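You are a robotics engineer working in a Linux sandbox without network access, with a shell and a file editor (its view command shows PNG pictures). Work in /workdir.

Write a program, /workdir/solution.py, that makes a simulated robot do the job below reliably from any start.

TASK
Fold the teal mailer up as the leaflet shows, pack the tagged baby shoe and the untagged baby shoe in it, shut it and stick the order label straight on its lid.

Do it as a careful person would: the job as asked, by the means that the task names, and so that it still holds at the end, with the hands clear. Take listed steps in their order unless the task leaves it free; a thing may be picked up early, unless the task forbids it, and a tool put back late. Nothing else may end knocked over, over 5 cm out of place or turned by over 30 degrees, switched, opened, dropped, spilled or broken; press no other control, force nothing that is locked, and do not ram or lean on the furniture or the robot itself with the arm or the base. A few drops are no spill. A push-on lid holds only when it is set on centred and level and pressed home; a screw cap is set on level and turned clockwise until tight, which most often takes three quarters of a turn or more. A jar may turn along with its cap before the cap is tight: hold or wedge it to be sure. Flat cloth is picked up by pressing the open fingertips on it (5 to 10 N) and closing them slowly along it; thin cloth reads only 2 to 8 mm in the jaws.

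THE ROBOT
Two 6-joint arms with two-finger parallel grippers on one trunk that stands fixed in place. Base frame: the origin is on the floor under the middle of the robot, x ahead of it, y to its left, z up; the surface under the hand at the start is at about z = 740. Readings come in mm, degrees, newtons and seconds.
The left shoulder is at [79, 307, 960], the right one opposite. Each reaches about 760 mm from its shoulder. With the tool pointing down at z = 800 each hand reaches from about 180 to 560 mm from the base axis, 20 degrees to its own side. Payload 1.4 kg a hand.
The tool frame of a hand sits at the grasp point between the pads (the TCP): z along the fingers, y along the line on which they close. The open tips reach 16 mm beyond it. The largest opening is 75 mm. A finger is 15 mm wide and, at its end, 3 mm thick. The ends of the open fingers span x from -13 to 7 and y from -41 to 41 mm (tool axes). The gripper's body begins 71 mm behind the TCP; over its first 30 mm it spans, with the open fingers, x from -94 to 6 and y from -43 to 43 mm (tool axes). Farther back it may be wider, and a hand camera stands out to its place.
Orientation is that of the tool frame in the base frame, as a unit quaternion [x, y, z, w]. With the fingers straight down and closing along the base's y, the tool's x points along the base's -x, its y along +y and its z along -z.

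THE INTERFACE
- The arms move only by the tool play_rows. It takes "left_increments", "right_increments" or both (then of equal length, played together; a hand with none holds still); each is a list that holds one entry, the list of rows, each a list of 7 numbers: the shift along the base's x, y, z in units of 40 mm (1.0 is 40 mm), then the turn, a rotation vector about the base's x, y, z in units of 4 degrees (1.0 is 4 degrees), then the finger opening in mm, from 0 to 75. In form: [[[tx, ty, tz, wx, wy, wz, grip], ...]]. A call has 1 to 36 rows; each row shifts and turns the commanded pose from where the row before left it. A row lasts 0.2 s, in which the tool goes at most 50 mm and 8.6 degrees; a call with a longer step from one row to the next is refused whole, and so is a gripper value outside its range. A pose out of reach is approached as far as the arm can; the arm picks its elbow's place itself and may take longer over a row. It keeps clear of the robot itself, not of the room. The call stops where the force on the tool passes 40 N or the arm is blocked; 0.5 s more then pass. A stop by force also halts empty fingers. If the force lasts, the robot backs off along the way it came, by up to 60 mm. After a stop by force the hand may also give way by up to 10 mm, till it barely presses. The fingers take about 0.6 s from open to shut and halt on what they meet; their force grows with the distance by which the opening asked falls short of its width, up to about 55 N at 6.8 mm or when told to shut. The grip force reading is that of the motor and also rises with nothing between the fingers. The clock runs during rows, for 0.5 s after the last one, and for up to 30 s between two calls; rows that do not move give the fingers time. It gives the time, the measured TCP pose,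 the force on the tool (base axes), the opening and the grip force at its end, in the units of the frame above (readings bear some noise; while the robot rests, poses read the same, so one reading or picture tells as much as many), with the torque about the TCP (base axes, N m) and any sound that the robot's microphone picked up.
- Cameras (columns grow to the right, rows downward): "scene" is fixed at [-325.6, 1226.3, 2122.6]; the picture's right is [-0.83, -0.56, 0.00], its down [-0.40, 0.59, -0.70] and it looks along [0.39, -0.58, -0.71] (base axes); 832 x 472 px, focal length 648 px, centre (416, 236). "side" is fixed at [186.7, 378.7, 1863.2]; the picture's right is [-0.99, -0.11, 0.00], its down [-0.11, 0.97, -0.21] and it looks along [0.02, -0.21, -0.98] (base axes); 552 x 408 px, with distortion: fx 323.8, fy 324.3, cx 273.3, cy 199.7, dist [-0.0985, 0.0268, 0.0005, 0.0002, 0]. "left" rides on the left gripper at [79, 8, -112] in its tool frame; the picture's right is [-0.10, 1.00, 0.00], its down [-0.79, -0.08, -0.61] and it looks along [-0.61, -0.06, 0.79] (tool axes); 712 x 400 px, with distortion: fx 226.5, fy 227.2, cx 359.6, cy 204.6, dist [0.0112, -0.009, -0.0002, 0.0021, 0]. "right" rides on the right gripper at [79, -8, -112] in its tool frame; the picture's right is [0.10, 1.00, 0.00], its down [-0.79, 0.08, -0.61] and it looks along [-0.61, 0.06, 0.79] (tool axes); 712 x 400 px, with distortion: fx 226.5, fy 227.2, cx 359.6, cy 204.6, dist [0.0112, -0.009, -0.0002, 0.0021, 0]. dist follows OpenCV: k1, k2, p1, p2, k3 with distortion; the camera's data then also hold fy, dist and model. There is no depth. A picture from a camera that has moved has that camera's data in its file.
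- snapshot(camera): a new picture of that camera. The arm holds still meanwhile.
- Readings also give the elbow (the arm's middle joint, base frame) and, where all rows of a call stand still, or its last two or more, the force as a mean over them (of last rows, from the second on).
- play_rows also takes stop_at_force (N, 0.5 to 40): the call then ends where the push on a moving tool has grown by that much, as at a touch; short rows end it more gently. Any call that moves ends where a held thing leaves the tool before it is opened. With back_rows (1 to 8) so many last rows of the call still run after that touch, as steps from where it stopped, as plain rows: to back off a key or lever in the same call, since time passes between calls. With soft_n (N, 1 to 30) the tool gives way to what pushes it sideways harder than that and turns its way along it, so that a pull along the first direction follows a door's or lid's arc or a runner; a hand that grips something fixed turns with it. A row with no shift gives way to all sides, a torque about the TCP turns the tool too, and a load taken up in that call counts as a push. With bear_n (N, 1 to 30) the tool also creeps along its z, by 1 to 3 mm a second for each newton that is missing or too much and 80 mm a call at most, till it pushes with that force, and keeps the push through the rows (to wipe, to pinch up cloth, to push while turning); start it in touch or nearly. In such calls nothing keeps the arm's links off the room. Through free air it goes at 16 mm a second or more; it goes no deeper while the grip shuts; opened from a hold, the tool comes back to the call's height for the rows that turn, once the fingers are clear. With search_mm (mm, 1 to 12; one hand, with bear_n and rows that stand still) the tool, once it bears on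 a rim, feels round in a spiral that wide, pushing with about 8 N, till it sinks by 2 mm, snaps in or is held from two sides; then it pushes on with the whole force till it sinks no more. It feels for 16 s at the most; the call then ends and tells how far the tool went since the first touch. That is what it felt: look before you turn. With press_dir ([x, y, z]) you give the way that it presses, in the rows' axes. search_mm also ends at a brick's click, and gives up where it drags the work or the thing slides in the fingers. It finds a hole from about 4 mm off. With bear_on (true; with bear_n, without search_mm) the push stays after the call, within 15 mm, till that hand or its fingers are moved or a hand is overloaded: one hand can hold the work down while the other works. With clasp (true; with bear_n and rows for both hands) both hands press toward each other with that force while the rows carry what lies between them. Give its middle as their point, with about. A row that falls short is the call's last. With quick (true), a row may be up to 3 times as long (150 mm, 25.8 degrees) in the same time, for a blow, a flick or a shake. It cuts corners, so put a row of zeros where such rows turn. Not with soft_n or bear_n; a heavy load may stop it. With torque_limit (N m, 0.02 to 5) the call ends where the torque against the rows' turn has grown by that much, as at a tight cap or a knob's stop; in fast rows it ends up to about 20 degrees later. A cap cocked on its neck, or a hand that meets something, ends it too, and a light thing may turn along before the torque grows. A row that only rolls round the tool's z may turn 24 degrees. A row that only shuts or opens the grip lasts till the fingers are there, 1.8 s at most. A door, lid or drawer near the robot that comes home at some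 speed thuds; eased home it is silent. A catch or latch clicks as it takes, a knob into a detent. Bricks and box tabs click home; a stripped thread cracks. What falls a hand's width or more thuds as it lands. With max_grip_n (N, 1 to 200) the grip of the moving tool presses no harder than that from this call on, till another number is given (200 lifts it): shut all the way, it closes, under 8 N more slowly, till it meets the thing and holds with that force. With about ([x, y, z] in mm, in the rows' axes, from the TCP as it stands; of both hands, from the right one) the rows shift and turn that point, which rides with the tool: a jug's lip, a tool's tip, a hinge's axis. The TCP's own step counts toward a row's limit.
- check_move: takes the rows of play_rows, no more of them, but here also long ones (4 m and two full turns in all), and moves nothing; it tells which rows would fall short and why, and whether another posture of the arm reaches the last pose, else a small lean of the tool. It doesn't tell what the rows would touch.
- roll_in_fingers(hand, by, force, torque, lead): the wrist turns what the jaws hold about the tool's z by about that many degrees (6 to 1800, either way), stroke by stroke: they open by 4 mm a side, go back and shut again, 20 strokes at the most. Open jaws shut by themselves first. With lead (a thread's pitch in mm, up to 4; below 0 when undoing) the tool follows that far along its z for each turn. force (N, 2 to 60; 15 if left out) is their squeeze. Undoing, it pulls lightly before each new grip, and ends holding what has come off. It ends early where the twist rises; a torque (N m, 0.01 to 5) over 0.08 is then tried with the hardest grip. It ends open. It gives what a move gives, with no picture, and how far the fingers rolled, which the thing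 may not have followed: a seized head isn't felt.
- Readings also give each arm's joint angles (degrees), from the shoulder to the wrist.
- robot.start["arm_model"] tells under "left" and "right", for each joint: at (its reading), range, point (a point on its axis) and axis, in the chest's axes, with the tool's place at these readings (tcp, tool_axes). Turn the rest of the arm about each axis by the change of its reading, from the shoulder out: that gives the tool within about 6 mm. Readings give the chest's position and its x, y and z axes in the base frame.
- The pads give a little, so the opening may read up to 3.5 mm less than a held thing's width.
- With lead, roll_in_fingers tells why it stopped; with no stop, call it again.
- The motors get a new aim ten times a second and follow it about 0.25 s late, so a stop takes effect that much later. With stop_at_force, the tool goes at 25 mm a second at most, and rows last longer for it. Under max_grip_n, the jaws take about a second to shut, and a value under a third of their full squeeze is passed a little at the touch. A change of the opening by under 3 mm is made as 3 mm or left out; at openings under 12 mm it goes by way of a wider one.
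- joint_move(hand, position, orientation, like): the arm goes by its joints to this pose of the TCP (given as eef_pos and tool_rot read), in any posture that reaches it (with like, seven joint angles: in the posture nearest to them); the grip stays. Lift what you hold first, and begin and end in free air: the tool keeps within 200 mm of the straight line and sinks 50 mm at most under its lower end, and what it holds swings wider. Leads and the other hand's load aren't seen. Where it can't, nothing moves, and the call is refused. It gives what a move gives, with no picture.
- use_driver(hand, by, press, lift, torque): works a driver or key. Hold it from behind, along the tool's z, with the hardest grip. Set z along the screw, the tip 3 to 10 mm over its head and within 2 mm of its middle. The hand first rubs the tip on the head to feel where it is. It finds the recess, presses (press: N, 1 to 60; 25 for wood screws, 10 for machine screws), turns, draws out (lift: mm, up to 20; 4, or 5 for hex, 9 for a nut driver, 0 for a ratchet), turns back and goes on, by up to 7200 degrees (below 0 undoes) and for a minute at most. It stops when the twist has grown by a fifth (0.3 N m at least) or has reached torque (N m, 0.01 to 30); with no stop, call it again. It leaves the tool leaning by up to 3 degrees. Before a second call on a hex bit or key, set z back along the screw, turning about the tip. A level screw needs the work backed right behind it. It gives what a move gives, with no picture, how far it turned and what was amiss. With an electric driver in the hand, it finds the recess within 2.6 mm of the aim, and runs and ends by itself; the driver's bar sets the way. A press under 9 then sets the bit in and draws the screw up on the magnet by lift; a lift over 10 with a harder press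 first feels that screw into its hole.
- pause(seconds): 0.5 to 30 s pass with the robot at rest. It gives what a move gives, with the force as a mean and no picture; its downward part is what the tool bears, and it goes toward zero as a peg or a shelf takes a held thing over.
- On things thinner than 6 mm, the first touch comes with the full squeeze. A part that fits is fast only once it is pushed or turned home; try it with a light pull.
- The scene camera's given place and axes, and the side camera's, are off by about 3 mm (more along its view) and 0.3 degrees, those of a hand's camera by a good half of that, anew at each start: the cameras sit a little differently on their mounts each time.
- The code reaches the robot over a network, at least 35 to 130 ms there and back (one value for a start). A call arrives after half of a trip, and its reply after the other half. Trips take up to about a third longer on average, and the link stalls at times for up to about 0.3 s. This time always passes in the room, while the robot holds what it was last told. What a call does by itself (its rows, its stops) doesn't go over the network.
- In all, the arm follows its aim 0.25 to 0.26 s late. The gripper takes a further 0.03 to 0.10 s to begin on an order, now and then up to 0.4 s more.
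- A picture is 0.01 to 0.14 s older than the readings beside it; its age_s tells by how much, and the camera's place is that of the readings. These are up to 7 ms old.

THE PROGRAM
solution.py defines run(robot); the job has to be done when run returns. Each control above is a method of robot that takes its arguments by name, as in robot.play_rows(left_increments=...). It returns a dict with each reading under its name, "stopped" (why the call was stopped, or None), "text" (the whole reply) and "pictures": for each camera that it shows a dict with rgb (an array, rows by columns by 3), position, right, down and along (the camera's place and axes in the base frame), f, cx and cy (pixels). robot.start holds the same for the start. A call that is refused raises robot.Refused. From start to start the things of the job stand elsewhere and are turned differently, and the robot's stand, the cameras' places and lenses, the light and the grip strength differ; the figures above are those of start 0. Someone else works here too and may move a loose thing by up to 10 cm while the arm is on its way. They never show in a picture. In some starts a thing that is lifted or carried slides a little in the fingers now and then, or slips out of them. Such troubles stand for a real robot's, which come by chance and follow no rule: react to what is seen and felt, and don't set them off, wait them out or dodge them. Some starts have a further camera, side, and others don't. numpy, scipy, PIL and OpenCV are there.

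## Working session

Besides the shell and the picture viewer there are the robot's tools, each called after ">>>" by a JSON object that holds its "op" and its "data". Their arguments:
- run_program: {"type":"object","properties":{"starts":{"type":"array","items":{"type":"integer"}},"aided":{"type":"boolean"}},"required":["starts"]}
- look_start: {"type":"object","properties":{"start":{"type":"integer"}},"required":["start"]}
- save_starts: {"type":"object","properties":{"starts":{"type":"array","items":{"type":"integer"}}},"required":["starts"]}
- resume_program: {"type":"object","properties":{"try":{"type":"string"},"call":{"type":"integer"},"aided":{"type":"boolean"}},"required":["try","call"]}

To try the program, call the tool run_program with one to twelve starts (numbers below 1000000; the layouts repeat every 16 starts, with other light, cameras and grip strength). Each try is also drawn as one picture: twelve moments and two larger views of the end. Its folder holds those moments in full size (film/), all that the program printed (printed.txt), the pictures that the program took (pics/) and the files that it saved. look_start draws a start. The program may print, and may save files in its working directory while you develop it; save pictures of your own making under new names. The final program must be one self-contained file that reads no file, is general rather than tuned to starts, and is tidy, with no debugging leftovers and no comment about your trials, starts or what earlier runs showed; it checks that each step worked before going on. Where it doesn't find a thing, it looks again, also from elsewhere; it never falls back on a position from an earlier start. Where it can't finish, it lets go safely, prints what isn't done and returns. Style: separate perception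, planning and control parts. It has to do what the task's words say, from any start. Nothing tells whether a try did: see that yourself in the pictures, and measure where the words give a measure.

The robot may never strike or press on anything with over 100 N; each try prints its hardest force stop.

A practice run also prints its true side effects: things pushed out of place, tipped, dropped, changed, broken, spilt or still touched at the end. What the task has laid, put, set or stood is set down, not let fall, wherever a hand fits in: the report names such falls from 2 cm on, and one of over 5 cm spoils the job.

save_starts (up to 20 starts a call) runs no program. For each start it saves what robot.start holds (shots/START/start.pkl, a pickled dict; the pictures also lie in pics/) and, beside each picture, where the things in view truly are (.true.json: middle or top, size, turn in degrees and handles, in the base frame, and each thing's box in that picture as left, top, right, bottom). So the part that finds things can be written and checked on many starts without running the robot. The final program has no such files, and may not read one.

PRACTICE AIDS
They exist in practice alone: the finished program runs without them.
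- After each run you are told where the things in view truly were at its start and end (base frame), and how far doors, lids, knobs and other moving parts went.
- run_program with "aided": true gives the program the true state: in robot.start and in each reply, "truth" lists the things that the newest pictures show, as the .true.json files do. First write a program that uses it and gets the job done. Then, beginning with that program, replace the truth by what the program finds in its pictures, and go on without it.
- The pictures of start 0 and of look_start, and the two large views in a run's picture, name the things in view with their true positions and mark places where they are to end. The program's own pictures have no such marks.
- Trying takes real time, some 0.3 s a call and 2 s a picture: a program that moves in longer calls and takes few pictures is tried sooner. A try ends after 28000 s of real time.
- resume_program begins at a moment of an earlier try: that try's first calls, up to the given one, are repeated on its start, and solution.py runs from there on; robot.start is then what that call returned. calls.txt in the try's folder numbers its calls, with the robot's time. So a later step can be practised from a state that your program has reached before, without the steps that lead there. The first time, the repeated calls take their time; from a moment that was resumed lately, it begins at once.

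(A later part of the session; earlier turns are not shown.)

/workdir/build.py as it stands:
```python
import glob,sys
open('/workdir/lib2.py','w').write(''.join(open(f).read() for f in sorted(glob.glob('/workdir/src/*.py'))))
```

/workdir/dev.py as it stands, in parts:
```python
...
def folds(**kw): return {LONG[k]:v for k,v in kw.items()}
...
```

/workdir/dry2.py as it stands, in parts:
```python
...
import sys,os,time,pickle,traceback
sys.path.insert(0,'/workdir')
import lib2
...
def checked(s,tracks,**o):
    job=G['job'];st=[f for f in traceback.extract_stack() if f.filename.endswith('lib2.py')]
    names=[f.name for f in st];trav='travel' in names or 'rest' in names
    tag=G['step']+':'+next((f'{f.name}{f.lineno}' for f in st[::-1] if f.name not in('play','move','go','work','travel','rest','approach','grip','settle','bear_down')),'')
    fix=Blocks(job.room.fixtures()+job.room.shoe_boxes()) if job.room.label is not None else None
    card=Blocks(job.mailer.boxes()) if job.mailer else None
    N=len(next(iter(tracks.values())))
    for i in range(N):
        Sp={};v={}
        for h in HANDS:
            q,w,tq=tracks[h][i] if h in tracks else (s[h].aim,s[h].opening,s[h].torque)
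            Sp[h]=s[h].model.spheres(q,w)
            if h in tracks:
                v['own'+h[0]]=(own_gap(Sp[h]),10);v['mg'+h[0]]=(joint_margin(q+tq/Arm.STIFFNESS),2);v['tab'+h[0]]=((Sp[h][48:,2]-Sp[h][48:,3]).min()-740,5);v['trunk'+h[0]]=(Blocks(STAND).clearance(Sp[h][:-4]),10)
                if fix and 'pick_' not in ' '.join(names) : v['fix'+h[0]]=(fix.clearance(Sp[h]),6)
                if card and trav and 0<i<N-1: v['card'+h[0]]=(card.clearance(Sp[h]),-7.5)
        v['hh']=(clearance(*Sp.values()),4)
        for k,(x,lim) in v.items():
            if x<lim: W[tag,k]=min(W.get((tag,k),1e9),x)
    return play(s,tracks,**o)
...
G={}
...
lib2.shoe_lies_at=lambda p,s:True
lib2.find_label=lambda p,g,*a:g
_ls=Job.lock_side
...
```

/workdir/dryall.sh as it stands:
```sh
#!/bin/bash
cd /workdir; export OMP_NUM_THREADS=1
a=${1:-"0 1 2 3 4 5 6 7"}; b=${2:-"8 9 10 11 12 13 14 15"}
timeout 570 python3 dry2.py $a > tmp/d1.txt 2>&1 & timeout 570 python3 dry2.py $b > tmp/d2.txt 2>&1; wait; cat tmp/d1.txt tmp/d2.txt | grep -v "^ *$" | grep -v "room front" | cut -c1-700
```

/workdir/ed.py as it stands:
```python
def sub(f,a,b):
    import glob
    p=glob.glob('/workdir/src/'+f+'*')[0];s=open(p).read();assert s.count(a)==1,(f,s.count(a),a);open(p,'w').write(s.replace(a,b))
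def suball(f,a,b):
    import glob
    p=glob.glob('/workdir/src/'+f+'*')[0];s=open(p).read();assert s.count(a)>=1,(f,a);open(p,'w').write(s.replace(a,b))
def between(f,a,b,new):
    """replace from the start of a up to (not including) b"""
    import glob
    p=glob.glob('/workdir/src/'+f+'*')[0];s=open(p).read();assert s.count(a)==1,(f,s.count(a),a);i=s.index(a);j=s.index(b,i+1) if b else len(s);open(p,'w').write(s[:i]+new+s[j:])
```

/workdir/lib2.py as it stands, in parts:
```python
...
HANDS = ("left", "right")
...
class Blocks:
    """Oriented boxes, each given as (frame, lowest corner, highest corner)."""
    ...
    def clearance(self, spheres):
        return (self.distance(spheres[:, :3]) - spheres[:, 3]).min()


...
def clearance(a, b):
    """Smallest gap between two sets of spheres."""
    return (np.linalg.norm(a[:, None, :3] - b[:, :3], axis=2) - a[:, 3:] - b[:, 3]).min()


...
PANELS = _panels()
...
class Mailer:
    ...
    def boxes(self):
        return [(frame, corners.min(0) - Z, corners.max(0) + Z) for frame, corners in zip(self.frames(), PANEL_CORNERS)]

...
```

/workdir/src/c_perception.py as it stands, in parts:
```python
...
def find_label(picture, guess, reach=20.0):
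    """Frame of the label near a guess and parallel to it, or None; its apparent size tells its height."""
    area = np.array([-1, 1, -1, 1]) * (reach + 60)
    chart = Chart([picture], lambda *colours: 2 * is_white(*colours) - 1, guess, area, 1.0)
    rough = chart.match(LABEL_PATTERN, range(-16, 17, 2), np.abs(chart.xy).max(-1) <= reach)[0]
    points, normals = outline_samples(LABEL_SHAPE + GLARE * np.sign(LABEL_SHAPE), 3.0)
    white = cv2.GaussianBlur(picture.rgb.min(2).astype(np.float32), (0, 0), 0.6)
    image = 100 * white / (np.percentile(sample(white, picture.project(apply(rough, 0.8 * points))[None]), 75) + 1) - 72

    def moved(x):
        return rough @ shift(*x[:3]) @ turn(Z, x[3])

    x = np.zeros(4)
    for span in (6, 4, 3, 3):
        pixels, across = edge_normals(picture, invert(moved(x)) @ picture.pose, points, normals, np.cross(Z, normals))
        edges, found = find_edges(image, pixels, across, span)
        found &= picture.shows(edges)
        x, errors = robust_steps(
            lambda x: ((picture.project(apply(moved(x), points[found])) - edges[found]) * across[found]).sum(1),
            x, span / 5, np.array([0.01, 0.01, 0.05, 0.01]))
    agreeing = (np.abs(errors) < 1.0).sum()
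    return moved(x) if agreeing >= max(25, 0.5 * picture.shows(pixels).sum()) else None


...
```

```bash
cd /workdir; python3 - <<'E'
import sys;sys.path.insert(0,'/workdir')
from ed import *
sub('c_per','range(-16, 17, 2)','range(-24, 25, 2)')
s=open('dry2.py').read()
s=s.replace("""        v['hh']=""","""                if wings and G['step'] not in('fold the back wall','shut the lid'): v['wing'+h[0]]=(wings.clearance(Sp[h]),6)
        v['hh']=""")
s=s.replace("""    N=len(next""","""    wings=Blocks([b for n,b in zip(PANELS,job.mailer.boxes()) if 'wing' in n]) if job.mailer and min(job.mailer.folds[h+' wing'] for h in HANDS)>60 and job.mailer.folds['lid']<30 else None
    N=len(next""")
s=s.replace("lib2.find_label=lambda p,g,*a:g","lib2.find_label=lambda p,g,*a:None if G['step']=='take the label' and G['job'].loads else g")
open('dry2.py','w').write(s)
E
python3 build.py; ./dryall.sh
```

```text
LAYOUT 0
   STANCE(370,25,-2)=2 shoe-l5(260,500,60) slide(370,25,-2)[(50,268),(115,0)] STANCE(425,80,-87)=0 STANCE(460,-105,-90)=24 STANCE(425,80,-90)=0 STANCE(410,80,-87)=1 carry(425,80,-87) carry(460,-105,-90) carry(425,80,-90) shoe-l6(448,80,-90) shoe-l0(400,80,-90) STANCE(420,15,-73)=7 carry(420,15,-73) left ('left', -32, 1)
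   sim 805 calls 273 shots 105 cpu 25 []
   turn the mailer:carry2433 wingl=4; lock the right side:lock_side2555 wingr=-5; lock the right side:lock_side2556 wingr=-5; lock the right side:lock_side2557 wingr=-5; lock the right side:lock_side2558 wingr=-4; lock the left side:lock_side2549 wingl=1; lock the left side:lock_side2549 wingr=-9; lock the left side:lock_side2555 wingl=-6; lock the left side:lock_side2556 wingl=-6; lock the left side:lock_side2557 wingl=-6; lock the left side:lock_side2558 wingl=-6; pack the first shoe:pick_shoe2575 wingr=-9; pack the first shoe:pick_shoe2575 cardr=-9; stick the label on:stick_label2721 hh=-21
LAYOUT 1
   STANCE(410,-15,0)=1 slide(399,131,139)[(112,-90),(-102,195)] slide(403,83,93)[(112,-90),(-177,0)] slide(406,34,46)[(177,0),(-112,-90)] slide(410,-15,0)[(102,195),(115,0)] STANCE(370,0,-90)=5 carry(370,0,-90) shoe-l2(393,-0,-90) shoe-l2(345,0,-90) STANCE(390,0,-90)=0 carry(390,0,-90) left ('left', -8, 1)
   sim 767 calls 262 shots 110 cpu 26 ['lay the blank ready:7']
   lock the right side:lock_side2555 wingr=-6; lock the right side:lock_side2556 wingr=-6; lock the right side:lock_side2557 wingr=-6; lock the right side:lock_side2558 wingr=-5; lock the left side:lock_side2549 wingl=-3; lock the left side:lock_side2549 wingr=-10; lock the left side:lock_side2555 wingl=-6; lock the left side:lock_side2556 wingl=-6; lock the left side:lock_side2557 wingl=-6; lock the left side:lock_side2558 wingl=-5; pack the first shoe:pick_shoe2575 wingr=-10; pack the first shoe:pick_shoe2575 cardr=-10
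LAYOUT 2
   STANCE(380,0,0)=0 shoe-l0(460,420,0) shoe-l0(300,500,60) slide(347,3,-44)[(-50,268),(177,0)] slide(380,0,-0)[(50,268),(112,-90)] STANCE(360,10,-90)=8 carry(360,10,-90) shoe-l2(383,10,-90) shoe-l0(335,10,-90) STANCE(395,0,-90)=0 carry(395,0,-90) left ('left', 0, 1)
   sim 773 calls 267 shots 104 cpu 22 ['lay the blank ready:4']
   lock the right side:lock_side2555 wingr=-6; lock the right side:lock_side2556 wingr=-6; lock the right side:lock_side2557 wingr=-6; lock the right side:lock_side2558 wingr=-5; lock the left side:lock_side2549 wingl=-3; lock the left side:lock_side2549 wingr=-10; lock the left side:lock_side2555 wingl=-6; lock the left side:lock_side2556 wingl=-6; lock the left side:lock_side2557 wingl=-6; lock the left side:lock_side2558 wingl=-5; pack the first shoe:pick_shoe2575 wingr=-10; pack the first shoe:pick_shoe2575 cardr=-10
LAYOUT 3
   STANCE(410,-20,0)=0 shoe-l0(500,380,0) shoe-l8(540,460,0) slide(420,-31,-44)[(-102,195),(177,0)] slide(410,-20,0)[(50,268),(112,-90)] STANCE(410,-50,-90)=0 STANCE(420,60,-90)=0 STANCE(415,0,-90)=0 carry(410,-50,-90) carry(420,60,-90) shoe-l10(443,60,-90) shoe-l2(395,60,-90) STANCE(455,-30,-75)=6 carry(455,-30,-75) left ('left', 0, -1)
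   sim 788 calls 280 shots 106 cpu 24 ['lay the blank ready:4']
   turn the mailer:carry2433 wingl=-22; lock the right side:lock_side2555 wingr=-5; lock the right side:lock_side2556 wingr=-5; lock the right side:lock_side2557 wingr=-5; lock the right side:lock_side2558 wingr=-4; lock the left side:lock_side2549 wingl=1; lock the left side:lock_side2549 wingr=-9; lock the left side:lock_side2555 wingl=-6; lock the left side:lock_side2556 wingl=-6; lock the left side:lock_side2557 wingl=-6; lock the left side:lock_side2558 wingl=-5; pack the first shoe:pick_shoe2575 wingr=-9; pack the first shoe:pick_shoe2575 cardr=-9
LAYOUT 4
   STANCE(375,0,0)=0 slide(375,0,-0)[(50,268),(112,-90)] STANCE(370,0,-90)=5 carry(370,0,-90) shoe-l2(393,0,-90) shoe-l0(345,-0,-90) STANCE(385,0,-76)=6 carry(385,0,-76) left ('left', 24, -1)
   sim 707 calls 237 shots 98 cpu 21 []
   lock the right side:lock_side2555 wingr=-6; lock the right side:lock_side2556 wingr=-6; lock the right side:lock_side2557 wingr=-6; lock the right side:lock_side2558 wingr=-5; lock the left side:lock_side2549 wingl=-3; lock the left side:lock_side2549 wingr=-10; lock the left side:lock_side2555 wingl=-6; lock the left side:lock_side2556 wingl=-6; lock the left side:lock_side2557 wingl=-6; lock the left side:lock_side2558 wingl=-5; pack the first shoe:pick_shoe2575 wingr=-10; pack the first shoe:pick_shoe2575 cardr=-10
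LAYOUT 5
   STANCE(360,155,-180)=0 slide(409,156,-158)[(-115,0),(102,195)] slide(360,155,-180)[(-112,-90),(-102,195)] STANCE(370,0,-90)=5 carry(368,26,-105) carry(370,0,-90) shoe-l2(393,0,-90) shoe-l2(345,-0,-90) STANCE(395,0,-90)=0 carry(395,0,-90) right ('left', 0, 1)
   sim 750 calls 263 shots 104 cpu 21 []
   lock the right side:lock_side2555 wingr=-6; lock the right side:lock_side2556 wingr=-6; lock the right side:lock_side2557 wingr=-6; lock the right side:lock_side2558 wingr=-5; lock the left side:lock_side2549 wingl=-3; lock the left side:lock_side2549 wingr=-10; lock the left side:lock_side2555 wingl=-6; lock the left side:lock_side2556 wingl=-6; lock the left side:lock_side2557 wingl=-6; lock the left side:lock_side2558 wingl=-5; pack the first shoe:pick_shoe2575 wingr=-10; pack the first shoe:pick_shoe2575 cardr=-10
LAYOUT 6
   STANCE(380,35,-180)=0 shoe-l0(420,300,0) slide(380,35,-180)[(-112,-90),(-102,195)] STANCE(370,0,-90)=5 carry(370,0,-90) shoe-l2(393,-0,-90) shoe-l3(345,0,-90) STANCE(395,0,-90)=0 carry(395,0,-90) right ('left', 0, 1)
   sim 743 calls 259 shots 99 cpu 19 []
   turn the mailer:carry2433 wingr=-12; lock the right side:lock_side2555 wingr=-6; lock the right side:lock_side2556 wingr=-6; lock the right side:lock_side2557 wingr=-6; lock the right side:lock_side2558 wingr=-5; lock the left side:lock_side2549 wingl=-3; lock the left side:lock_side2549 wingr=-10; lock the left side:lock_side2555 wingl=-6; lock the left side:lock_side2556 wingl=-6; lock the left side:lock_side2557 wingl=-6; lock the left side:lock_side2558 wingl=-5; pack the first shoe:pick_shoe2575 wingr=-10; pack the first shoe:pick_shoe2575 cardr=-10
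LAYOUT 7
   STANCE(380,65,-180)=0 shoe-l0(420,380,0) slide(374,119,-170)[(-115,0),(50,268)] slide(380,65,-180)[(-115,0),(50,268)] STANCE(370,0,-90)=5 carry(370,0,-90) shoe-l2(393,-0,-90) shoe-l0(345,0,-90) STANCE(395,0,-90)=0 carry(395,0,-90) right ('left', 0, 1)
   sim 752 calls 260 shots 103 cpu 22 []
   turn the mailer:carry2433 wingr=-10; lock the right side:lock_side2555 wingr=-6; lock the right side:lock_side2556 wingr=-6; lock the right side:lock_side2557 wingr=-6; lock the right side:lock_side2558 wingr=-5; lock the left side:lock_side2549 wingl=-3; lock the left side:lock_side2549 wingr=-10; lock the left side:lock_side2555 wingl=-6; lock the left side:lock_side2556 wingl=-6; lock the left side:lock_side2557 wingl=-6; lock the left side:lock_side2558 wingl=-5; pack the first shoe:pick_shoe2575 wingr=-10; pack the first shoe:pick_shoe2575 cardr=-10
LAYOUT 8
   STANCE(420,-20,3)=0 shoe-l16(500,460,0) shoe-l0(540,380,0) slide(451,6,-28)[(-102,195),(112,-90)] slide(420,-20,3)[(50,268),(112,-90)] STANCE(420,-30,-90)=23 STANCE(425,75,-90)=0 STANCE(425,20,-90)=0 carry(420,-30,-90) carry(425,75,-90) shoe-l10(448,75,-90) shoe-l0(400,75,-90) STANCE(420,25,-88)=5 carry(420,25,-88) left ('left', 0, 1)
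   sim 785 calls 278 shots 106 cpu 24 ['lay the blank ready:4']
   turn the mailer:carry2433 wingl=-19; lock the right side:lock_side2555 wingr=-5; lock the right side:lock_side2556 wingr=-5; lock the right side:lock_side2557 wingr=-5; lock the right side:lock_side2558 wingr=-4; lock the left side:lock_side2549 wingl=1; lock the left side:lock_side2549 wingr=-9; lock the left side:lock_side2555 wingl=-6; lock the left side:lock_side2556 wingl=-6; lock the left side:lock_side2557 wingl=-6; lock the left side:lock_side2558 wingl=-6; pack the first shoe:pick_shoe2575 wingr=-9; pack the first shoe:pick_shoe2575 cardr=-9
LAYOUT 9
   STANCE(385,0,0)=0 slide(301,100,-74)[(-112,90),(102,195)] slide(343,50,-37)[(-102,195),(115,0)] slide(385,0,0)[(50,268),(115,0)] STANCE(420,20,-90)=8 STANCE(340,50,-90)=42 STANCE(380,90,-90)=0 STANCE(380,80,-90)=0 carry(420,20,-90) carry(340,50,-90) shoe-l0(260,460,60) carry(380,90,-90) shoe-l6(403,90,-90) shoe-l0(355,90,-90) STANCE(410,30,-68)=12 carry(410,30,-68) left ('left', 32, -1)
   sim 803 calls 275 shots 113 cpu 30 ['lay the blank ready:5']
   turn the mailer:carry2433 wingl=-12; fold the right front ear:fold_ear2502 fixr=4; lock the right side:lock_side2555 wingr=-5; lock the right side:lock_side2556 wingr=-5; lock the right side:lock_side2557 wingr=-5; lock the right side:lock_side2558 wingr=-4; lock the left side:lock_side2549 wingl=0; lock the left side:lock_side2549 wingr=-10; lock the left side:lock_side2555 wingl=-7; lock the left side:lock_side2556 wingl=-7; lock the left side:lock_side2557 wingl=-7; lock the left side:lock_side2558 wingl=-6; pack the first shoe:pick_shoe2575 wingr=-10; pack the first shoe:pick_shoe2575 cardr=-10
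LAYOUT 10
   STANCE(370,50,3)=8 shoe-l0(380,500,0) shoe-l0(260,580,0) slide(317,116,-42)[(-50,268),(112,90)] slide(370,50,3)[(50,268),(115,0)] STANCE(335,50,-83)=27 STANCE(380,175,-90)=0 STANCE(340,150,-88)=4 carry(318,92,-49) carry(335,50,-83) carry(380,175,-90) carry(340,150,-88) shoe-l2(363,151,-88) shoe-l0(315,149,-88) STANCE(395,45,-88)=0 carry(395,45,-88) left ('left', 0, 1)
   sim 807 calls 284 shots 110 cpu 26 ['lay the blank ready:4']
   lock the right side:lock_side2555 wingr=-5; lock the right side:lock_side2556 wingr=-5; lock the right side:lock_side2557 wingr=-5; lock the right side:lock_side2558 wingr=-4; lock the left side:lock_side2549 wingl=-1; lock the left side:lock_side2549 wingr=-10; lock the left side:lock_side2555 wingl=-7; lock the left side:lock_side2556 wingl=-7; lock the left side:lock_side2557 wingl=-7; lock the left side:lock_side2558 wingl=-6; pack the first shoe:pick_shoe2575 wingr=-10; pack the first shoe:pick_shoe2575 cardr=-10
LAYOUT 11
   STANCE(430,-20,5)=1 shoe-l2(540,420,0) shoe-l0(380,420,0) slide(426,-12,-26)[(-50,268),(112,-90)] slide(430,-20,5)[(50,268),(112,-90)] STANCE(370,0,-90)=5 carry(370,0,-90) shoe-l2(393,0,-90) shoe-l0(345,-0,-90) STANCE(430,15,-70)=11 carry(430,15,-70) left ('left', 0, -1)
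   sim 762 calls 267 shots 104 cpu 24 []
   lock the right side:lock_side2555 wingr=-6; lock the right side:lock_side2556 wingr=-6; lock the right side:lock_side2557 wingr=-6; lock the right side:lock_side2558 wingr=-5; lock the left side:lock_side2549 wingl=-3; lock the left side:lock_side2549 wingr=-10; lock the left side:lock_side2555 wingl=-6; lock the left side:lock_side2556 wingl=-6; lock the left side:lock_side2557 wingl=-6; lock the left side:lock_side2558 wingl=-5; pack the first shoe:pick_shoe2575 wingr=-10; pack the first shoe:pick_shoe2575 cardr=-10
LAYOUT 12
   STANCE(370,10,0)=0 shoe-l16(380,580,60) slide(425,223,-80)[(-112,90),(177,0)] slide(398,116,-40)[(-102,195),(112,-90)] slide(370,10,-0)[(50,268),(177,0)] STANCE(360,15,-90)=15 carry(360,15,-90) shoe-l2(383,15,-90) shoe-l3(335,15,-90) STANCE(395,0,-90)=0 carry(395,0,-90) left ('left', 0, 1)
   sim 777 calls 263 shots 107 cpu 25 ['lay the blank ready:6']
   turn the mailer:carry2433 wingl=-15; fold the right back ear:fold_ear2502 fixr=4; lock the right side:lock_side2555 wingr=-6; lock the right side:lock_side2556 wingr=-6; lock the right side:lock_side2557 wingr=-6; lock the right side:lock_side2558 wingr=-5; lock the left side:lock_side2549 wingl=-3; lock the left side:lock_side2549 wingr=-10; lock the left side:lock_side2555 wingl=-6; lock the left side:lock_side2556 wingl=-6; lock the left side:lock_side2557 wingl=-6; lock the left side:lock_side2558 wingl=-5; pack the first shoe:pick_shoe2575 wingr=-10; pack the first shoe:pick_shoe2575 cardr=-10
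LAYOUT 13
   STANCE(340,55,-5)=13 shoe-l2(540,460,0) slide(297,269,-177)[(-112,-90),(-112,90)] shoe-l0(420,540,0) slide(303,224,-134)[(-177,0),(-50,268)] slide(309,173,-91)[(-112,90),(102,195)] slide(317,143,-48)[(-50,268),(112,90)] slide(340,55,-5)[(50,268),(115,0)] STANCE(380,145,-80)=3 STANCE(315,50,-88)=81 STANCE(380,190,-90)=0 STANCE(340,160,-90)=7 carry(380,145,-80) carry(312,113,-85) carry(278,98,-87) carry(315,50,-88) carry(380,190,-90) carry(340,160,-90) shoe-l2(363,160,-90) shoe-l0(315,160,-90) STANCE(395,45,-92)=0 carry(395,45,-92) left ('left', 0, 1)
   sim 890 calls 313 shots 128 cpu 34 ['lay the blank ready:9']
   fold the right back ear:carry2433 trunkl=-8; fold the right back ear:carry2436 trunkl=-8; fold the right back ear:carry2437 trunkl=-8; fold the right back ear:carry2430 trunkl=-3; fold the right back ear:carry2431 trunkl=-8; fold the right back ear:carry2432 trunkl=-8; fold the right back ear:fold_ear2502 fixr=-3; fold the left front ear:carry2433 trunkl=-11; lock the right side:lock_side2555 wingr=-4; lock the right side:lock_side2556 wingr=-4; lock the right side:lock_side2557 wingr=-4; lock the right side:lock_side2558 wingr=-4; lock the left side:lock_side2549 wingl=-1; lock the left side:lock_side2549 wingr=-10; lock the left side:lock_side2555 wingl=-8; lock the left side:lock_side2
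LAYOUT 14
   STANCE(400,15,-180)=0 shoe-l5(580,300,60) slide(334,32,-106)[(-112,90),(50,268)] slide(351,28,-143)[(-115,0),(102,195)] slide(400,15,-180)[(-115,0),(50,268)] STANCE(380,-5,-93)=15 carry(380,-5,-93) shoe-l2(403,-6,-93) shoe-l2(355,-4,-93) STANCE(380,0,-90)=0 right ('left', -24, 1)
   sim 771 calls 254 shots 105 cpu 26 ['lay the blank ready:6']
   lock the right side:lock_side2555 wingr=-6; lock the right side:lock_side2556 wingr=-6; lock the right side:lock_side2557 wingr=-6; lock the right side:lock_side2558 wingr=-5; lock the left side:lock_side2549 wingl=1; lock the left side:lock_side2549 wingr=-10; lock the left side:lock_side2555 wingl=-6; lock the left side:lock_side2556 wingl=-6; lock the left side:lock_side2557 wingl=-6; lock the left side:lock_side2558 wingl=-5; pack the first shoe:pick_shoe2575 wingr=-10; pack the first shoe:pick_shoe2575 cardr=-10; stick the label on:stick_label2721 hh=-31; stick the label on:stick_label2731 hh=0; press the label and the lid down:smooth_label2736 hh=0
LAYOUT 15
   STANCE(405,45,-180)=0 slide(392,-0,-140)[(-115,0),(102,195)] slide(405,45,-180)[(-177,0),(-50,268)] STANCE(370,0,-90)=5 shoe-l0(500,340,60) carry(370,0,-90) shoe-l2(393,-0,-90) shoe-l0(345,0,-90) STANCE(430,15,-70)=11 carry(430,15,-70) right ('left', 0, -1)
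   sim 764 calls 265 shots 103 cpu 23 []
   turn the mailer:carry2433 wingr=-3; lock the right side:lock_side2555 wingr=-6; lock the right side:lock_side2556 wingr=-6; lock the right side:lock_side2557 wingr=-6; lock the right side:lock_side2558 wingr=-5; lock the left side:lock_side2549 wingl=-3; lock the left side:lock_side2549 wingr=-10; lock the left side:lock_side2555 wingl=-6; lock the left side:lock_side2556 wingl=-6; lock the left side:lock_side2557 wingl=-6; lock the left side:lock_side2558 wingl=-5; pack the first shoe:pick_shoe2575 wingr=-10; pack the first shoe:pick_shoe2575 cardr=-10
```

```bash
cd /workdir && ls && wc -l src/*.py && cat solution.py && cat harness.py
```

```text
__pycache__
build.py
dev.py
dry.py
dry2.py
dryall.sh
ed.py
ex.py
flat.py
harness.py
kin.py
lg.sh
lib.py
lib2.py
lib_old.py
off.py
pics
runs
shots
show.py
smoke.py
solution.py
src
src_old
start0
tmp
util.py
   320 src/a_geometry.py
   120 src/b_mailer.py
   616 src/c_perception.py
   564 src/d_recipes.py
   364 src/d_routes.py
   291 src/e_control.py
   528 src/f_job.py
  2803 total
import sys;sys.path.insert(0,'/workdir')
import harness
from harness import *
def label_state(self,tag,cams=('scene',)):
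    g=self.label_grip
    for c in cams: self.rig.snapshot(c)
    t=S.T['order label'];tool=self.rig[g.hand].tool;off=self.offset;I=invert(self.room.label)
    e=I@tool@g.label_in_tool()
    say('  label',tag,self.rig.robot.n,'fresh',S.fresh['order label'],'true',apply(I@off,t['centre']),'yaw',round(wrap(t['yaw']+heading(off)-heading(self.room.label)),1),'tilt',t['tilt'],np.array(t['foot_top_z'])-815,'| if held',e[:3,3],'tip',apply(I@tool,TIP),'w',self.rig[g.hand].width)
_go=Worker.go
def go(self,hand,*legs,**o):
    if S.step=='take the label' and 'frame' in o and len(legs[0])==4: label_state(self,'pinched',(hand,'scene'))
    return _go(self,hand,*legs,**o)
Worker.go=go
def choose(self):
    c,self.label_grip=min(plan_label_grips(self.room.label,self.room,self.rig.models),key=lambda o:o[0]);g=self.label_grip
    say('grip',c,g.skew,g.steepness,g.camera_side)
def after(self):
    g=self.label_grip;label_state(self,'peeled')
    self.go(g.hand,(60,g.way(20,100,0)),frame=self.room.label);label_state(self,'flat',(g.hand,'scene'))
    self.rig.grip(g.helper,0);say('empty',self.rig[g.helper].width,self.rig.grip(g.helper,0))
Job.STEPS=Job.STEPS[:3]+(('pick a grip',choose),next(s for s in Job.STEPS if s[0]=='take the label'))
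def run(robot): harness.drive(robot,tries=3,after=after)
"""Dev harness around lib2: logging of truth against estimates, checkpoints, picture metadata."""
import sys,pickle,time,glob,traceback,copy
sys.path.insert(0,'/workdir')
import lib2
from lib2 import *
np.set_printoptions(suppress=True,precision=1,linewidth=200)
TRUE={'front wall':'front','back wall':'back','lid':'lid','tuck flap':'tuck'}
SH={'front':'F','back':'B','lid':'lid','tuck':'T'}
for s_ in HANDS:
    for k,l,v in (('front ear','front ear','fe'),('back ear','back ear','be'),('outer wall','outer','o'),('wall top','top','t'),('inner wall','inner','i'),('lid wing','wing','w')):
        TRUE[f'{s_} {k}']=f'{s_} {l}';SH[f'{s_} {l}']=s_[0].upper()+v
class State:
    lines=[];pics=[];T={};fresh={};clock=0;job=None;t0=time.process_time();cpu={}
S=State
def say(*a):
    S.lines.append(' '.join(str(x) for x in a));open('log.txt','w').write('\n'.join(S.lines)+'\n')
lib2.print=lambda *a:(say('>>',*a),print(*a))
class Counted:
    def __init__(s,robot,n=0):
        s._r=robot;s.n=n;s.note(robot.start)
    def note(s,reply):
        S.clock=reply.get('clock',S.clock);S.reply=reply
        if reply.get('pictures'):
            for t in reply.get('truth',[]): S.T[t['name']]=t;S.fresh[t['name']]=s.n
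        extra=[f'{k}: {v}' for k,v in reply.items() if not k.startswith(('left_','right_','chest','text','clock','truth','pictures','stopped','arm_model','taken')) and 'joints allow' not in k and 'stops so far' not in k]
        if reply.get('stopped') or extra: say('  !',s.n,reply.get('stopped'),extra,reply.get('left_force'),reply.get('right_force'),where())
    def __getattr__(s,k):
        v=getattr(s._r,k)
        if k in('start','Refused'): return v
        def f(**kw):
            s.n+=1
            r=v(**kw);s.note(r);return r
        return f
def where():
    return '/'.join(f'{f.name}:{f.lineno}' for f in traceback.extract_stack() if f.filename.endswith('lib2.py') and f.name not in('persist','play','move','go','work'))
def true_folds(since):
    return {TRUE[n[12:]]:t['now'] for n,t in S.T.items() if 'now' in t and S.fresh[n]>since}
def true_frame():
    m=S.T.get('teal mailer')
    return None if m is None else planar(*m['centre'][:2],m['yaw'])
def fmt(F): return f'({F[0,3]:.0f},{F[1,3]:.0f},{heading(F):.0f})'
_develop=Rig.develop
def develop(s,camera,reply):
    p=_develop(s,camera,reply);n=getattr(s.robot,'n',0)
    if reply is not s.robot.start:
        m=S.job.mailer if S.job else None
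        S.pics.append(dict(n=n,camera=camera,arms=p.arms,pose=p.pose,gain=p.gain,truth=reply.get('truth'),where=where(),step=S.step,
            data={k:v for k,v in reply['pictures'][camera].items() if k!='rgb'},mailer=m and (m.frame,dict(m.folds)),models=copy.deepcopy(s.models),hidden=None))
    return p
Rig.develop=develop
_look=Worker.look
def look(s,*hands,doubtful=None):
    n=s.rig.robot.n;before=s.mailer;t=time.process_time();err=None
    try: return _look(s,*hands,doubtful=doubtful)
    except Failed as e: err=e;raise
    finally:
        for p in S.pics[-len(hands):]: p['doubtful']=doubtful;p['group']=n
        tf=true_folds(n);m=s.mailer;T=true_frame();txt=''
        if T is not None:
            off=getattr(s,'offset',np.eye(4));T=off@T;d=invert(T)@m.frame
            txt=f'err({d[0,3]:.0f},{d[1,3]:.0f},{heading(d):.0f}) tilt {S.T["teal mailer"].get("tilt")}'
        fs=' '.join(f'{SH[k]}={m.folds[k]:.0f}/{tf[k]:.0f}' if k in tf else f'{SH[k]}={m.folds[k]:.0f}' for k in SH if k in (doubtful or {}) or (k in tf and abs(tf[k]-m.folds[k])>5) or (T is None and abs(m.folds[k]-before.folds[k])>4))
        mv=gap(before.frame,m.frame)
        say(f'  look {n+1}',''.join(h[0] for h in hands),fmt(m.frame),f'mv {mv[0]:.0f}/{mv[1]:.0f}',txt,fs,f'[{S.fit}]',f'FAILED {err}' if err else '',f'{time.process_time()-t:.1f}s')
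Worker.look=look
_explains=MailerTracker.explains
def explains(s,mailer,agreeing):
    S.fit=f'n{agreeing} ov{s.overlap(mailer):.2f}';return _explains(s,mailer,agreeing)
MailerTracker.explains=explains
_cal=lib2.calibrate_arms
def cal(models,sessions):
    f,mis=_cal(models,sessions);say('  calib views',len(sessions[-1][1]),f'misfit {mis:.2f}',fmt(f),'true',fmt(true_frame()) if S.T else '',[models[h].params[3:6] for h in HANDS])
    if S.T: S.job.offset=f@invert(true_frame())
    return f,mis
lib2.calibrate_arms=cal
_pinch=Job.pinch
def pinch(s,hand,what):
    try: _pinch(s,hand,what)
    finally: say('  pinch',what,s.rig[hand].width)
Job.pinch=pinch
_play=Rig.play
def play(s,tracks,**o):
    try: return _play(s,tracks,**o)
    finally:
        m=S.job.mailer if S.job else None;I=invert(m.frame) if m else np.eye(4);out=[]
        for h in HANDS:
            a=s[h]
            if h in tracks or a.torque.any():
                tip,goal=apply(I@a.tool,TIP),apply(I@a.goal,TIP)
                out.append(f'{h[0].upper()}{"" if h in tracks else "(idle)"} goal{goal.round(0)} d{(tip-goal).round(1)} f{(I[:3,:3]@a.force).round(0)} w{a.width:.1f}')
        with open('trace.txt','a') as f: f.write(f'{getattr(s.robot,"n",0)} t{S.clock:.0f} {where()} '+' | '.join(out)+'\n')
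Rig.play=play
_match=Chart.match
def match(s,*a):
    r=_match(s,*a);S.score=r[1];return r
Chart.match=match
_fl=lib2.find_label
def fl(p,g,*a):
    r=_fl(p,g,*a)
    t=S.T.get('order label');off=getattr(S.job,'offset',np.eye(4))
    say('  find_label guess',fmt(g),'->',None if r is None else (fmt(r),(invert(g)@r)[:3,3],round(heading(invert(g)@r),1)),f'score {S.score:.2f}','true',t and fmt(off@planar(*t['centre'][:2],t['yaw'])));return r
lib2.find_label=fl
def final_truth():
    T=true_frame()
    if T is None: return
    I=invert(T)
    say('TRUE',*[f"{n[:8]}{fmt(I@planar(*t['centre'][:2],t['yaw']))}z{t['centre'][2]-740:.0f}" for n,t in S.T.items() if 'shoe' in n or n=='order label'],' '.join(f'{SH[k]}={v:.0f}' for k,v in true_folds(-1).items()))
def probe(job,tag,*cams):
    n=job.rig.robot.n
    for c in cams or('scene',): job.rig.snapshot(c)
    T=true_frame();off=getattr(job,'offset',np.eye(4));d=invert(job.mailer.frame)@off@T;tf=true_folds(n);l=S.T.get('order label')
    lab='' if not l or S.fresh['order label']<=n else f"label{fmt(invert(T)@planar(*l['centre'][:2],l['yaw']))} z{np.array(l['foot_top_z'])-740} tilt{l['tilt']}"
    say('   probe',tag,n+1,f'box moved({d[0,3]:.0f},{d[1,3]:.0f},{heading(d):.0f}) tilt',S.T['teal mailer']['tilt'],' '.join(f'{SH[k]}={tf[k]:.0f}' for k in('lid','tuck','back','front','left wing','right wing') if k in tf),lab,
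        *[f'{h[0]}:d{(apply(job.in_mailer(h),TIP)-apply(invert(job.mailer.frame)@job.rig[h].goal,TIP)).round(0)}' for h in HANDS])
def checkpoint(job,number):
    d=dict(job.__dict__);rig=copy.copy(job.rig);rig.robot=None;d['rig']=rig
    for a in rig.arms.values(): a.reading={k:v for k,v in a.reading.items() if k!='pictures'}
    if number>6: d['sessions']=[]
    pickle.dump((d,job.rig.robot.n),open(f'ck_{number}.pkl','wb'))
def number_of(name): return name if isinstance(name,int) else next(i for i,s in enumerate(Job.STEPS) if name in s[0])
def restore(robot,run,step):
    d,n=pickle.load(open(glob.glob(f'/workdir/runs/{run}*')[0]+f'/ck_{number_of(step)}.pkl','rb'))
    job=Job.__new__(Job);job.loads={};job.locked=set();job.carried=None;job.__dict__.update(d);job.rig.robot=Counted(robot,n);return job
def pick_resume(robot,options):
    """options: {run: step}; picks the run whose checkpoint matches robot.start"""
    import cv2
    st=robot.start
    for run,step in options.items():
        folder=glob.glob(f'/workdir/runs/{run}*')[0];d,n=pickle.load(open(folder+f'/ck_{number_of(step)}.pkl','rb'))
        if 'clock' in st and 'left_eef_pos' in st:
            r=d['rig'].arms['left'].reading
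            if np.allclose(st['left_eef_pos'],r['left_eef_pos'],atol=2) and np.allclose(st['right_eef_pos'],r['right_eef_pos'],atol=2): return run,step
        for cam,p in st.get('pictures',{}).items():
            if cam in HANDS and np.linalg.norm(np.array(p['position'])-d['rig'].arms[cam].read_pose()[:3,3]-d['rig'].arms[cam].read_pose()[:3,:3]@d['rig'].arms[cam].model.mount[:3,3])<1.0: return run,step
    raise RuntimeError('no checkpoint matches')
def drive(robot,resume=None,until=None,tries=None,after=None):
    S.step='start';first=0
    if isinstance(resume,dict):
        import os,re
        say('cwd',os.getcwd());resume=pick_resume(robot,resume)
    if resume: job=restore(robot,*resume);first=number_of(resume[1])
    else: job=Job(Counted(robot))
    S.job=job
    if tries: Job.TRIES=tries
    try:
        for number,step in enumerate(Job.STEPS):
            if number<first: continue
            checkpoint(job,number)
            if until is not None and number>=number_of(until): break
            S.step=step[0];say(f'STEP {number} call {job.rig.robot.n} t={S.clock:.0f} cpu={time.process_time()-S.t0:.0f}',step[0])
            ok=job.persist(*step)
            if 'survey' in step[0] and ok:
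                off=getattr(job,'offset',np.eye(4))
                say('  room: front',job.room.outline[:,0].min(),'leaflet',job.room.leaflet_foot,'label',fmt(job.room.label),'shoes',*map(fmt,job.room.shoes),'| true',*[fmt(off@planar(*t['centre'][:2],t['yaw'])) for n,t in S.T.items() if 'shoe' in n or 'label' in n])
            if 'choose' in step[0] and ok: say('  stances',*{f'{fmt(v.frame)}={v.least:.0f}':0 for v in job.stances.values()},job.lid_side,job.label_grip and (job.lid.hand,job.label_grip.skew,job.label_grip.camera_side))
            if not ok: say('GAVE UP');break
        if after: after(job)
        job.rig.robot.snapshot(camera='scene');final_truth()
    except BaseException:
        say(traceback.format_exc())
    finally:
        say(f'END call {job.rig.robot.n} t={S.clock:.0f} cpu={time.process_time()-S.t0:.0f}')
        pickle.dump(S.pics,open('pics.pkl','wb'))
```

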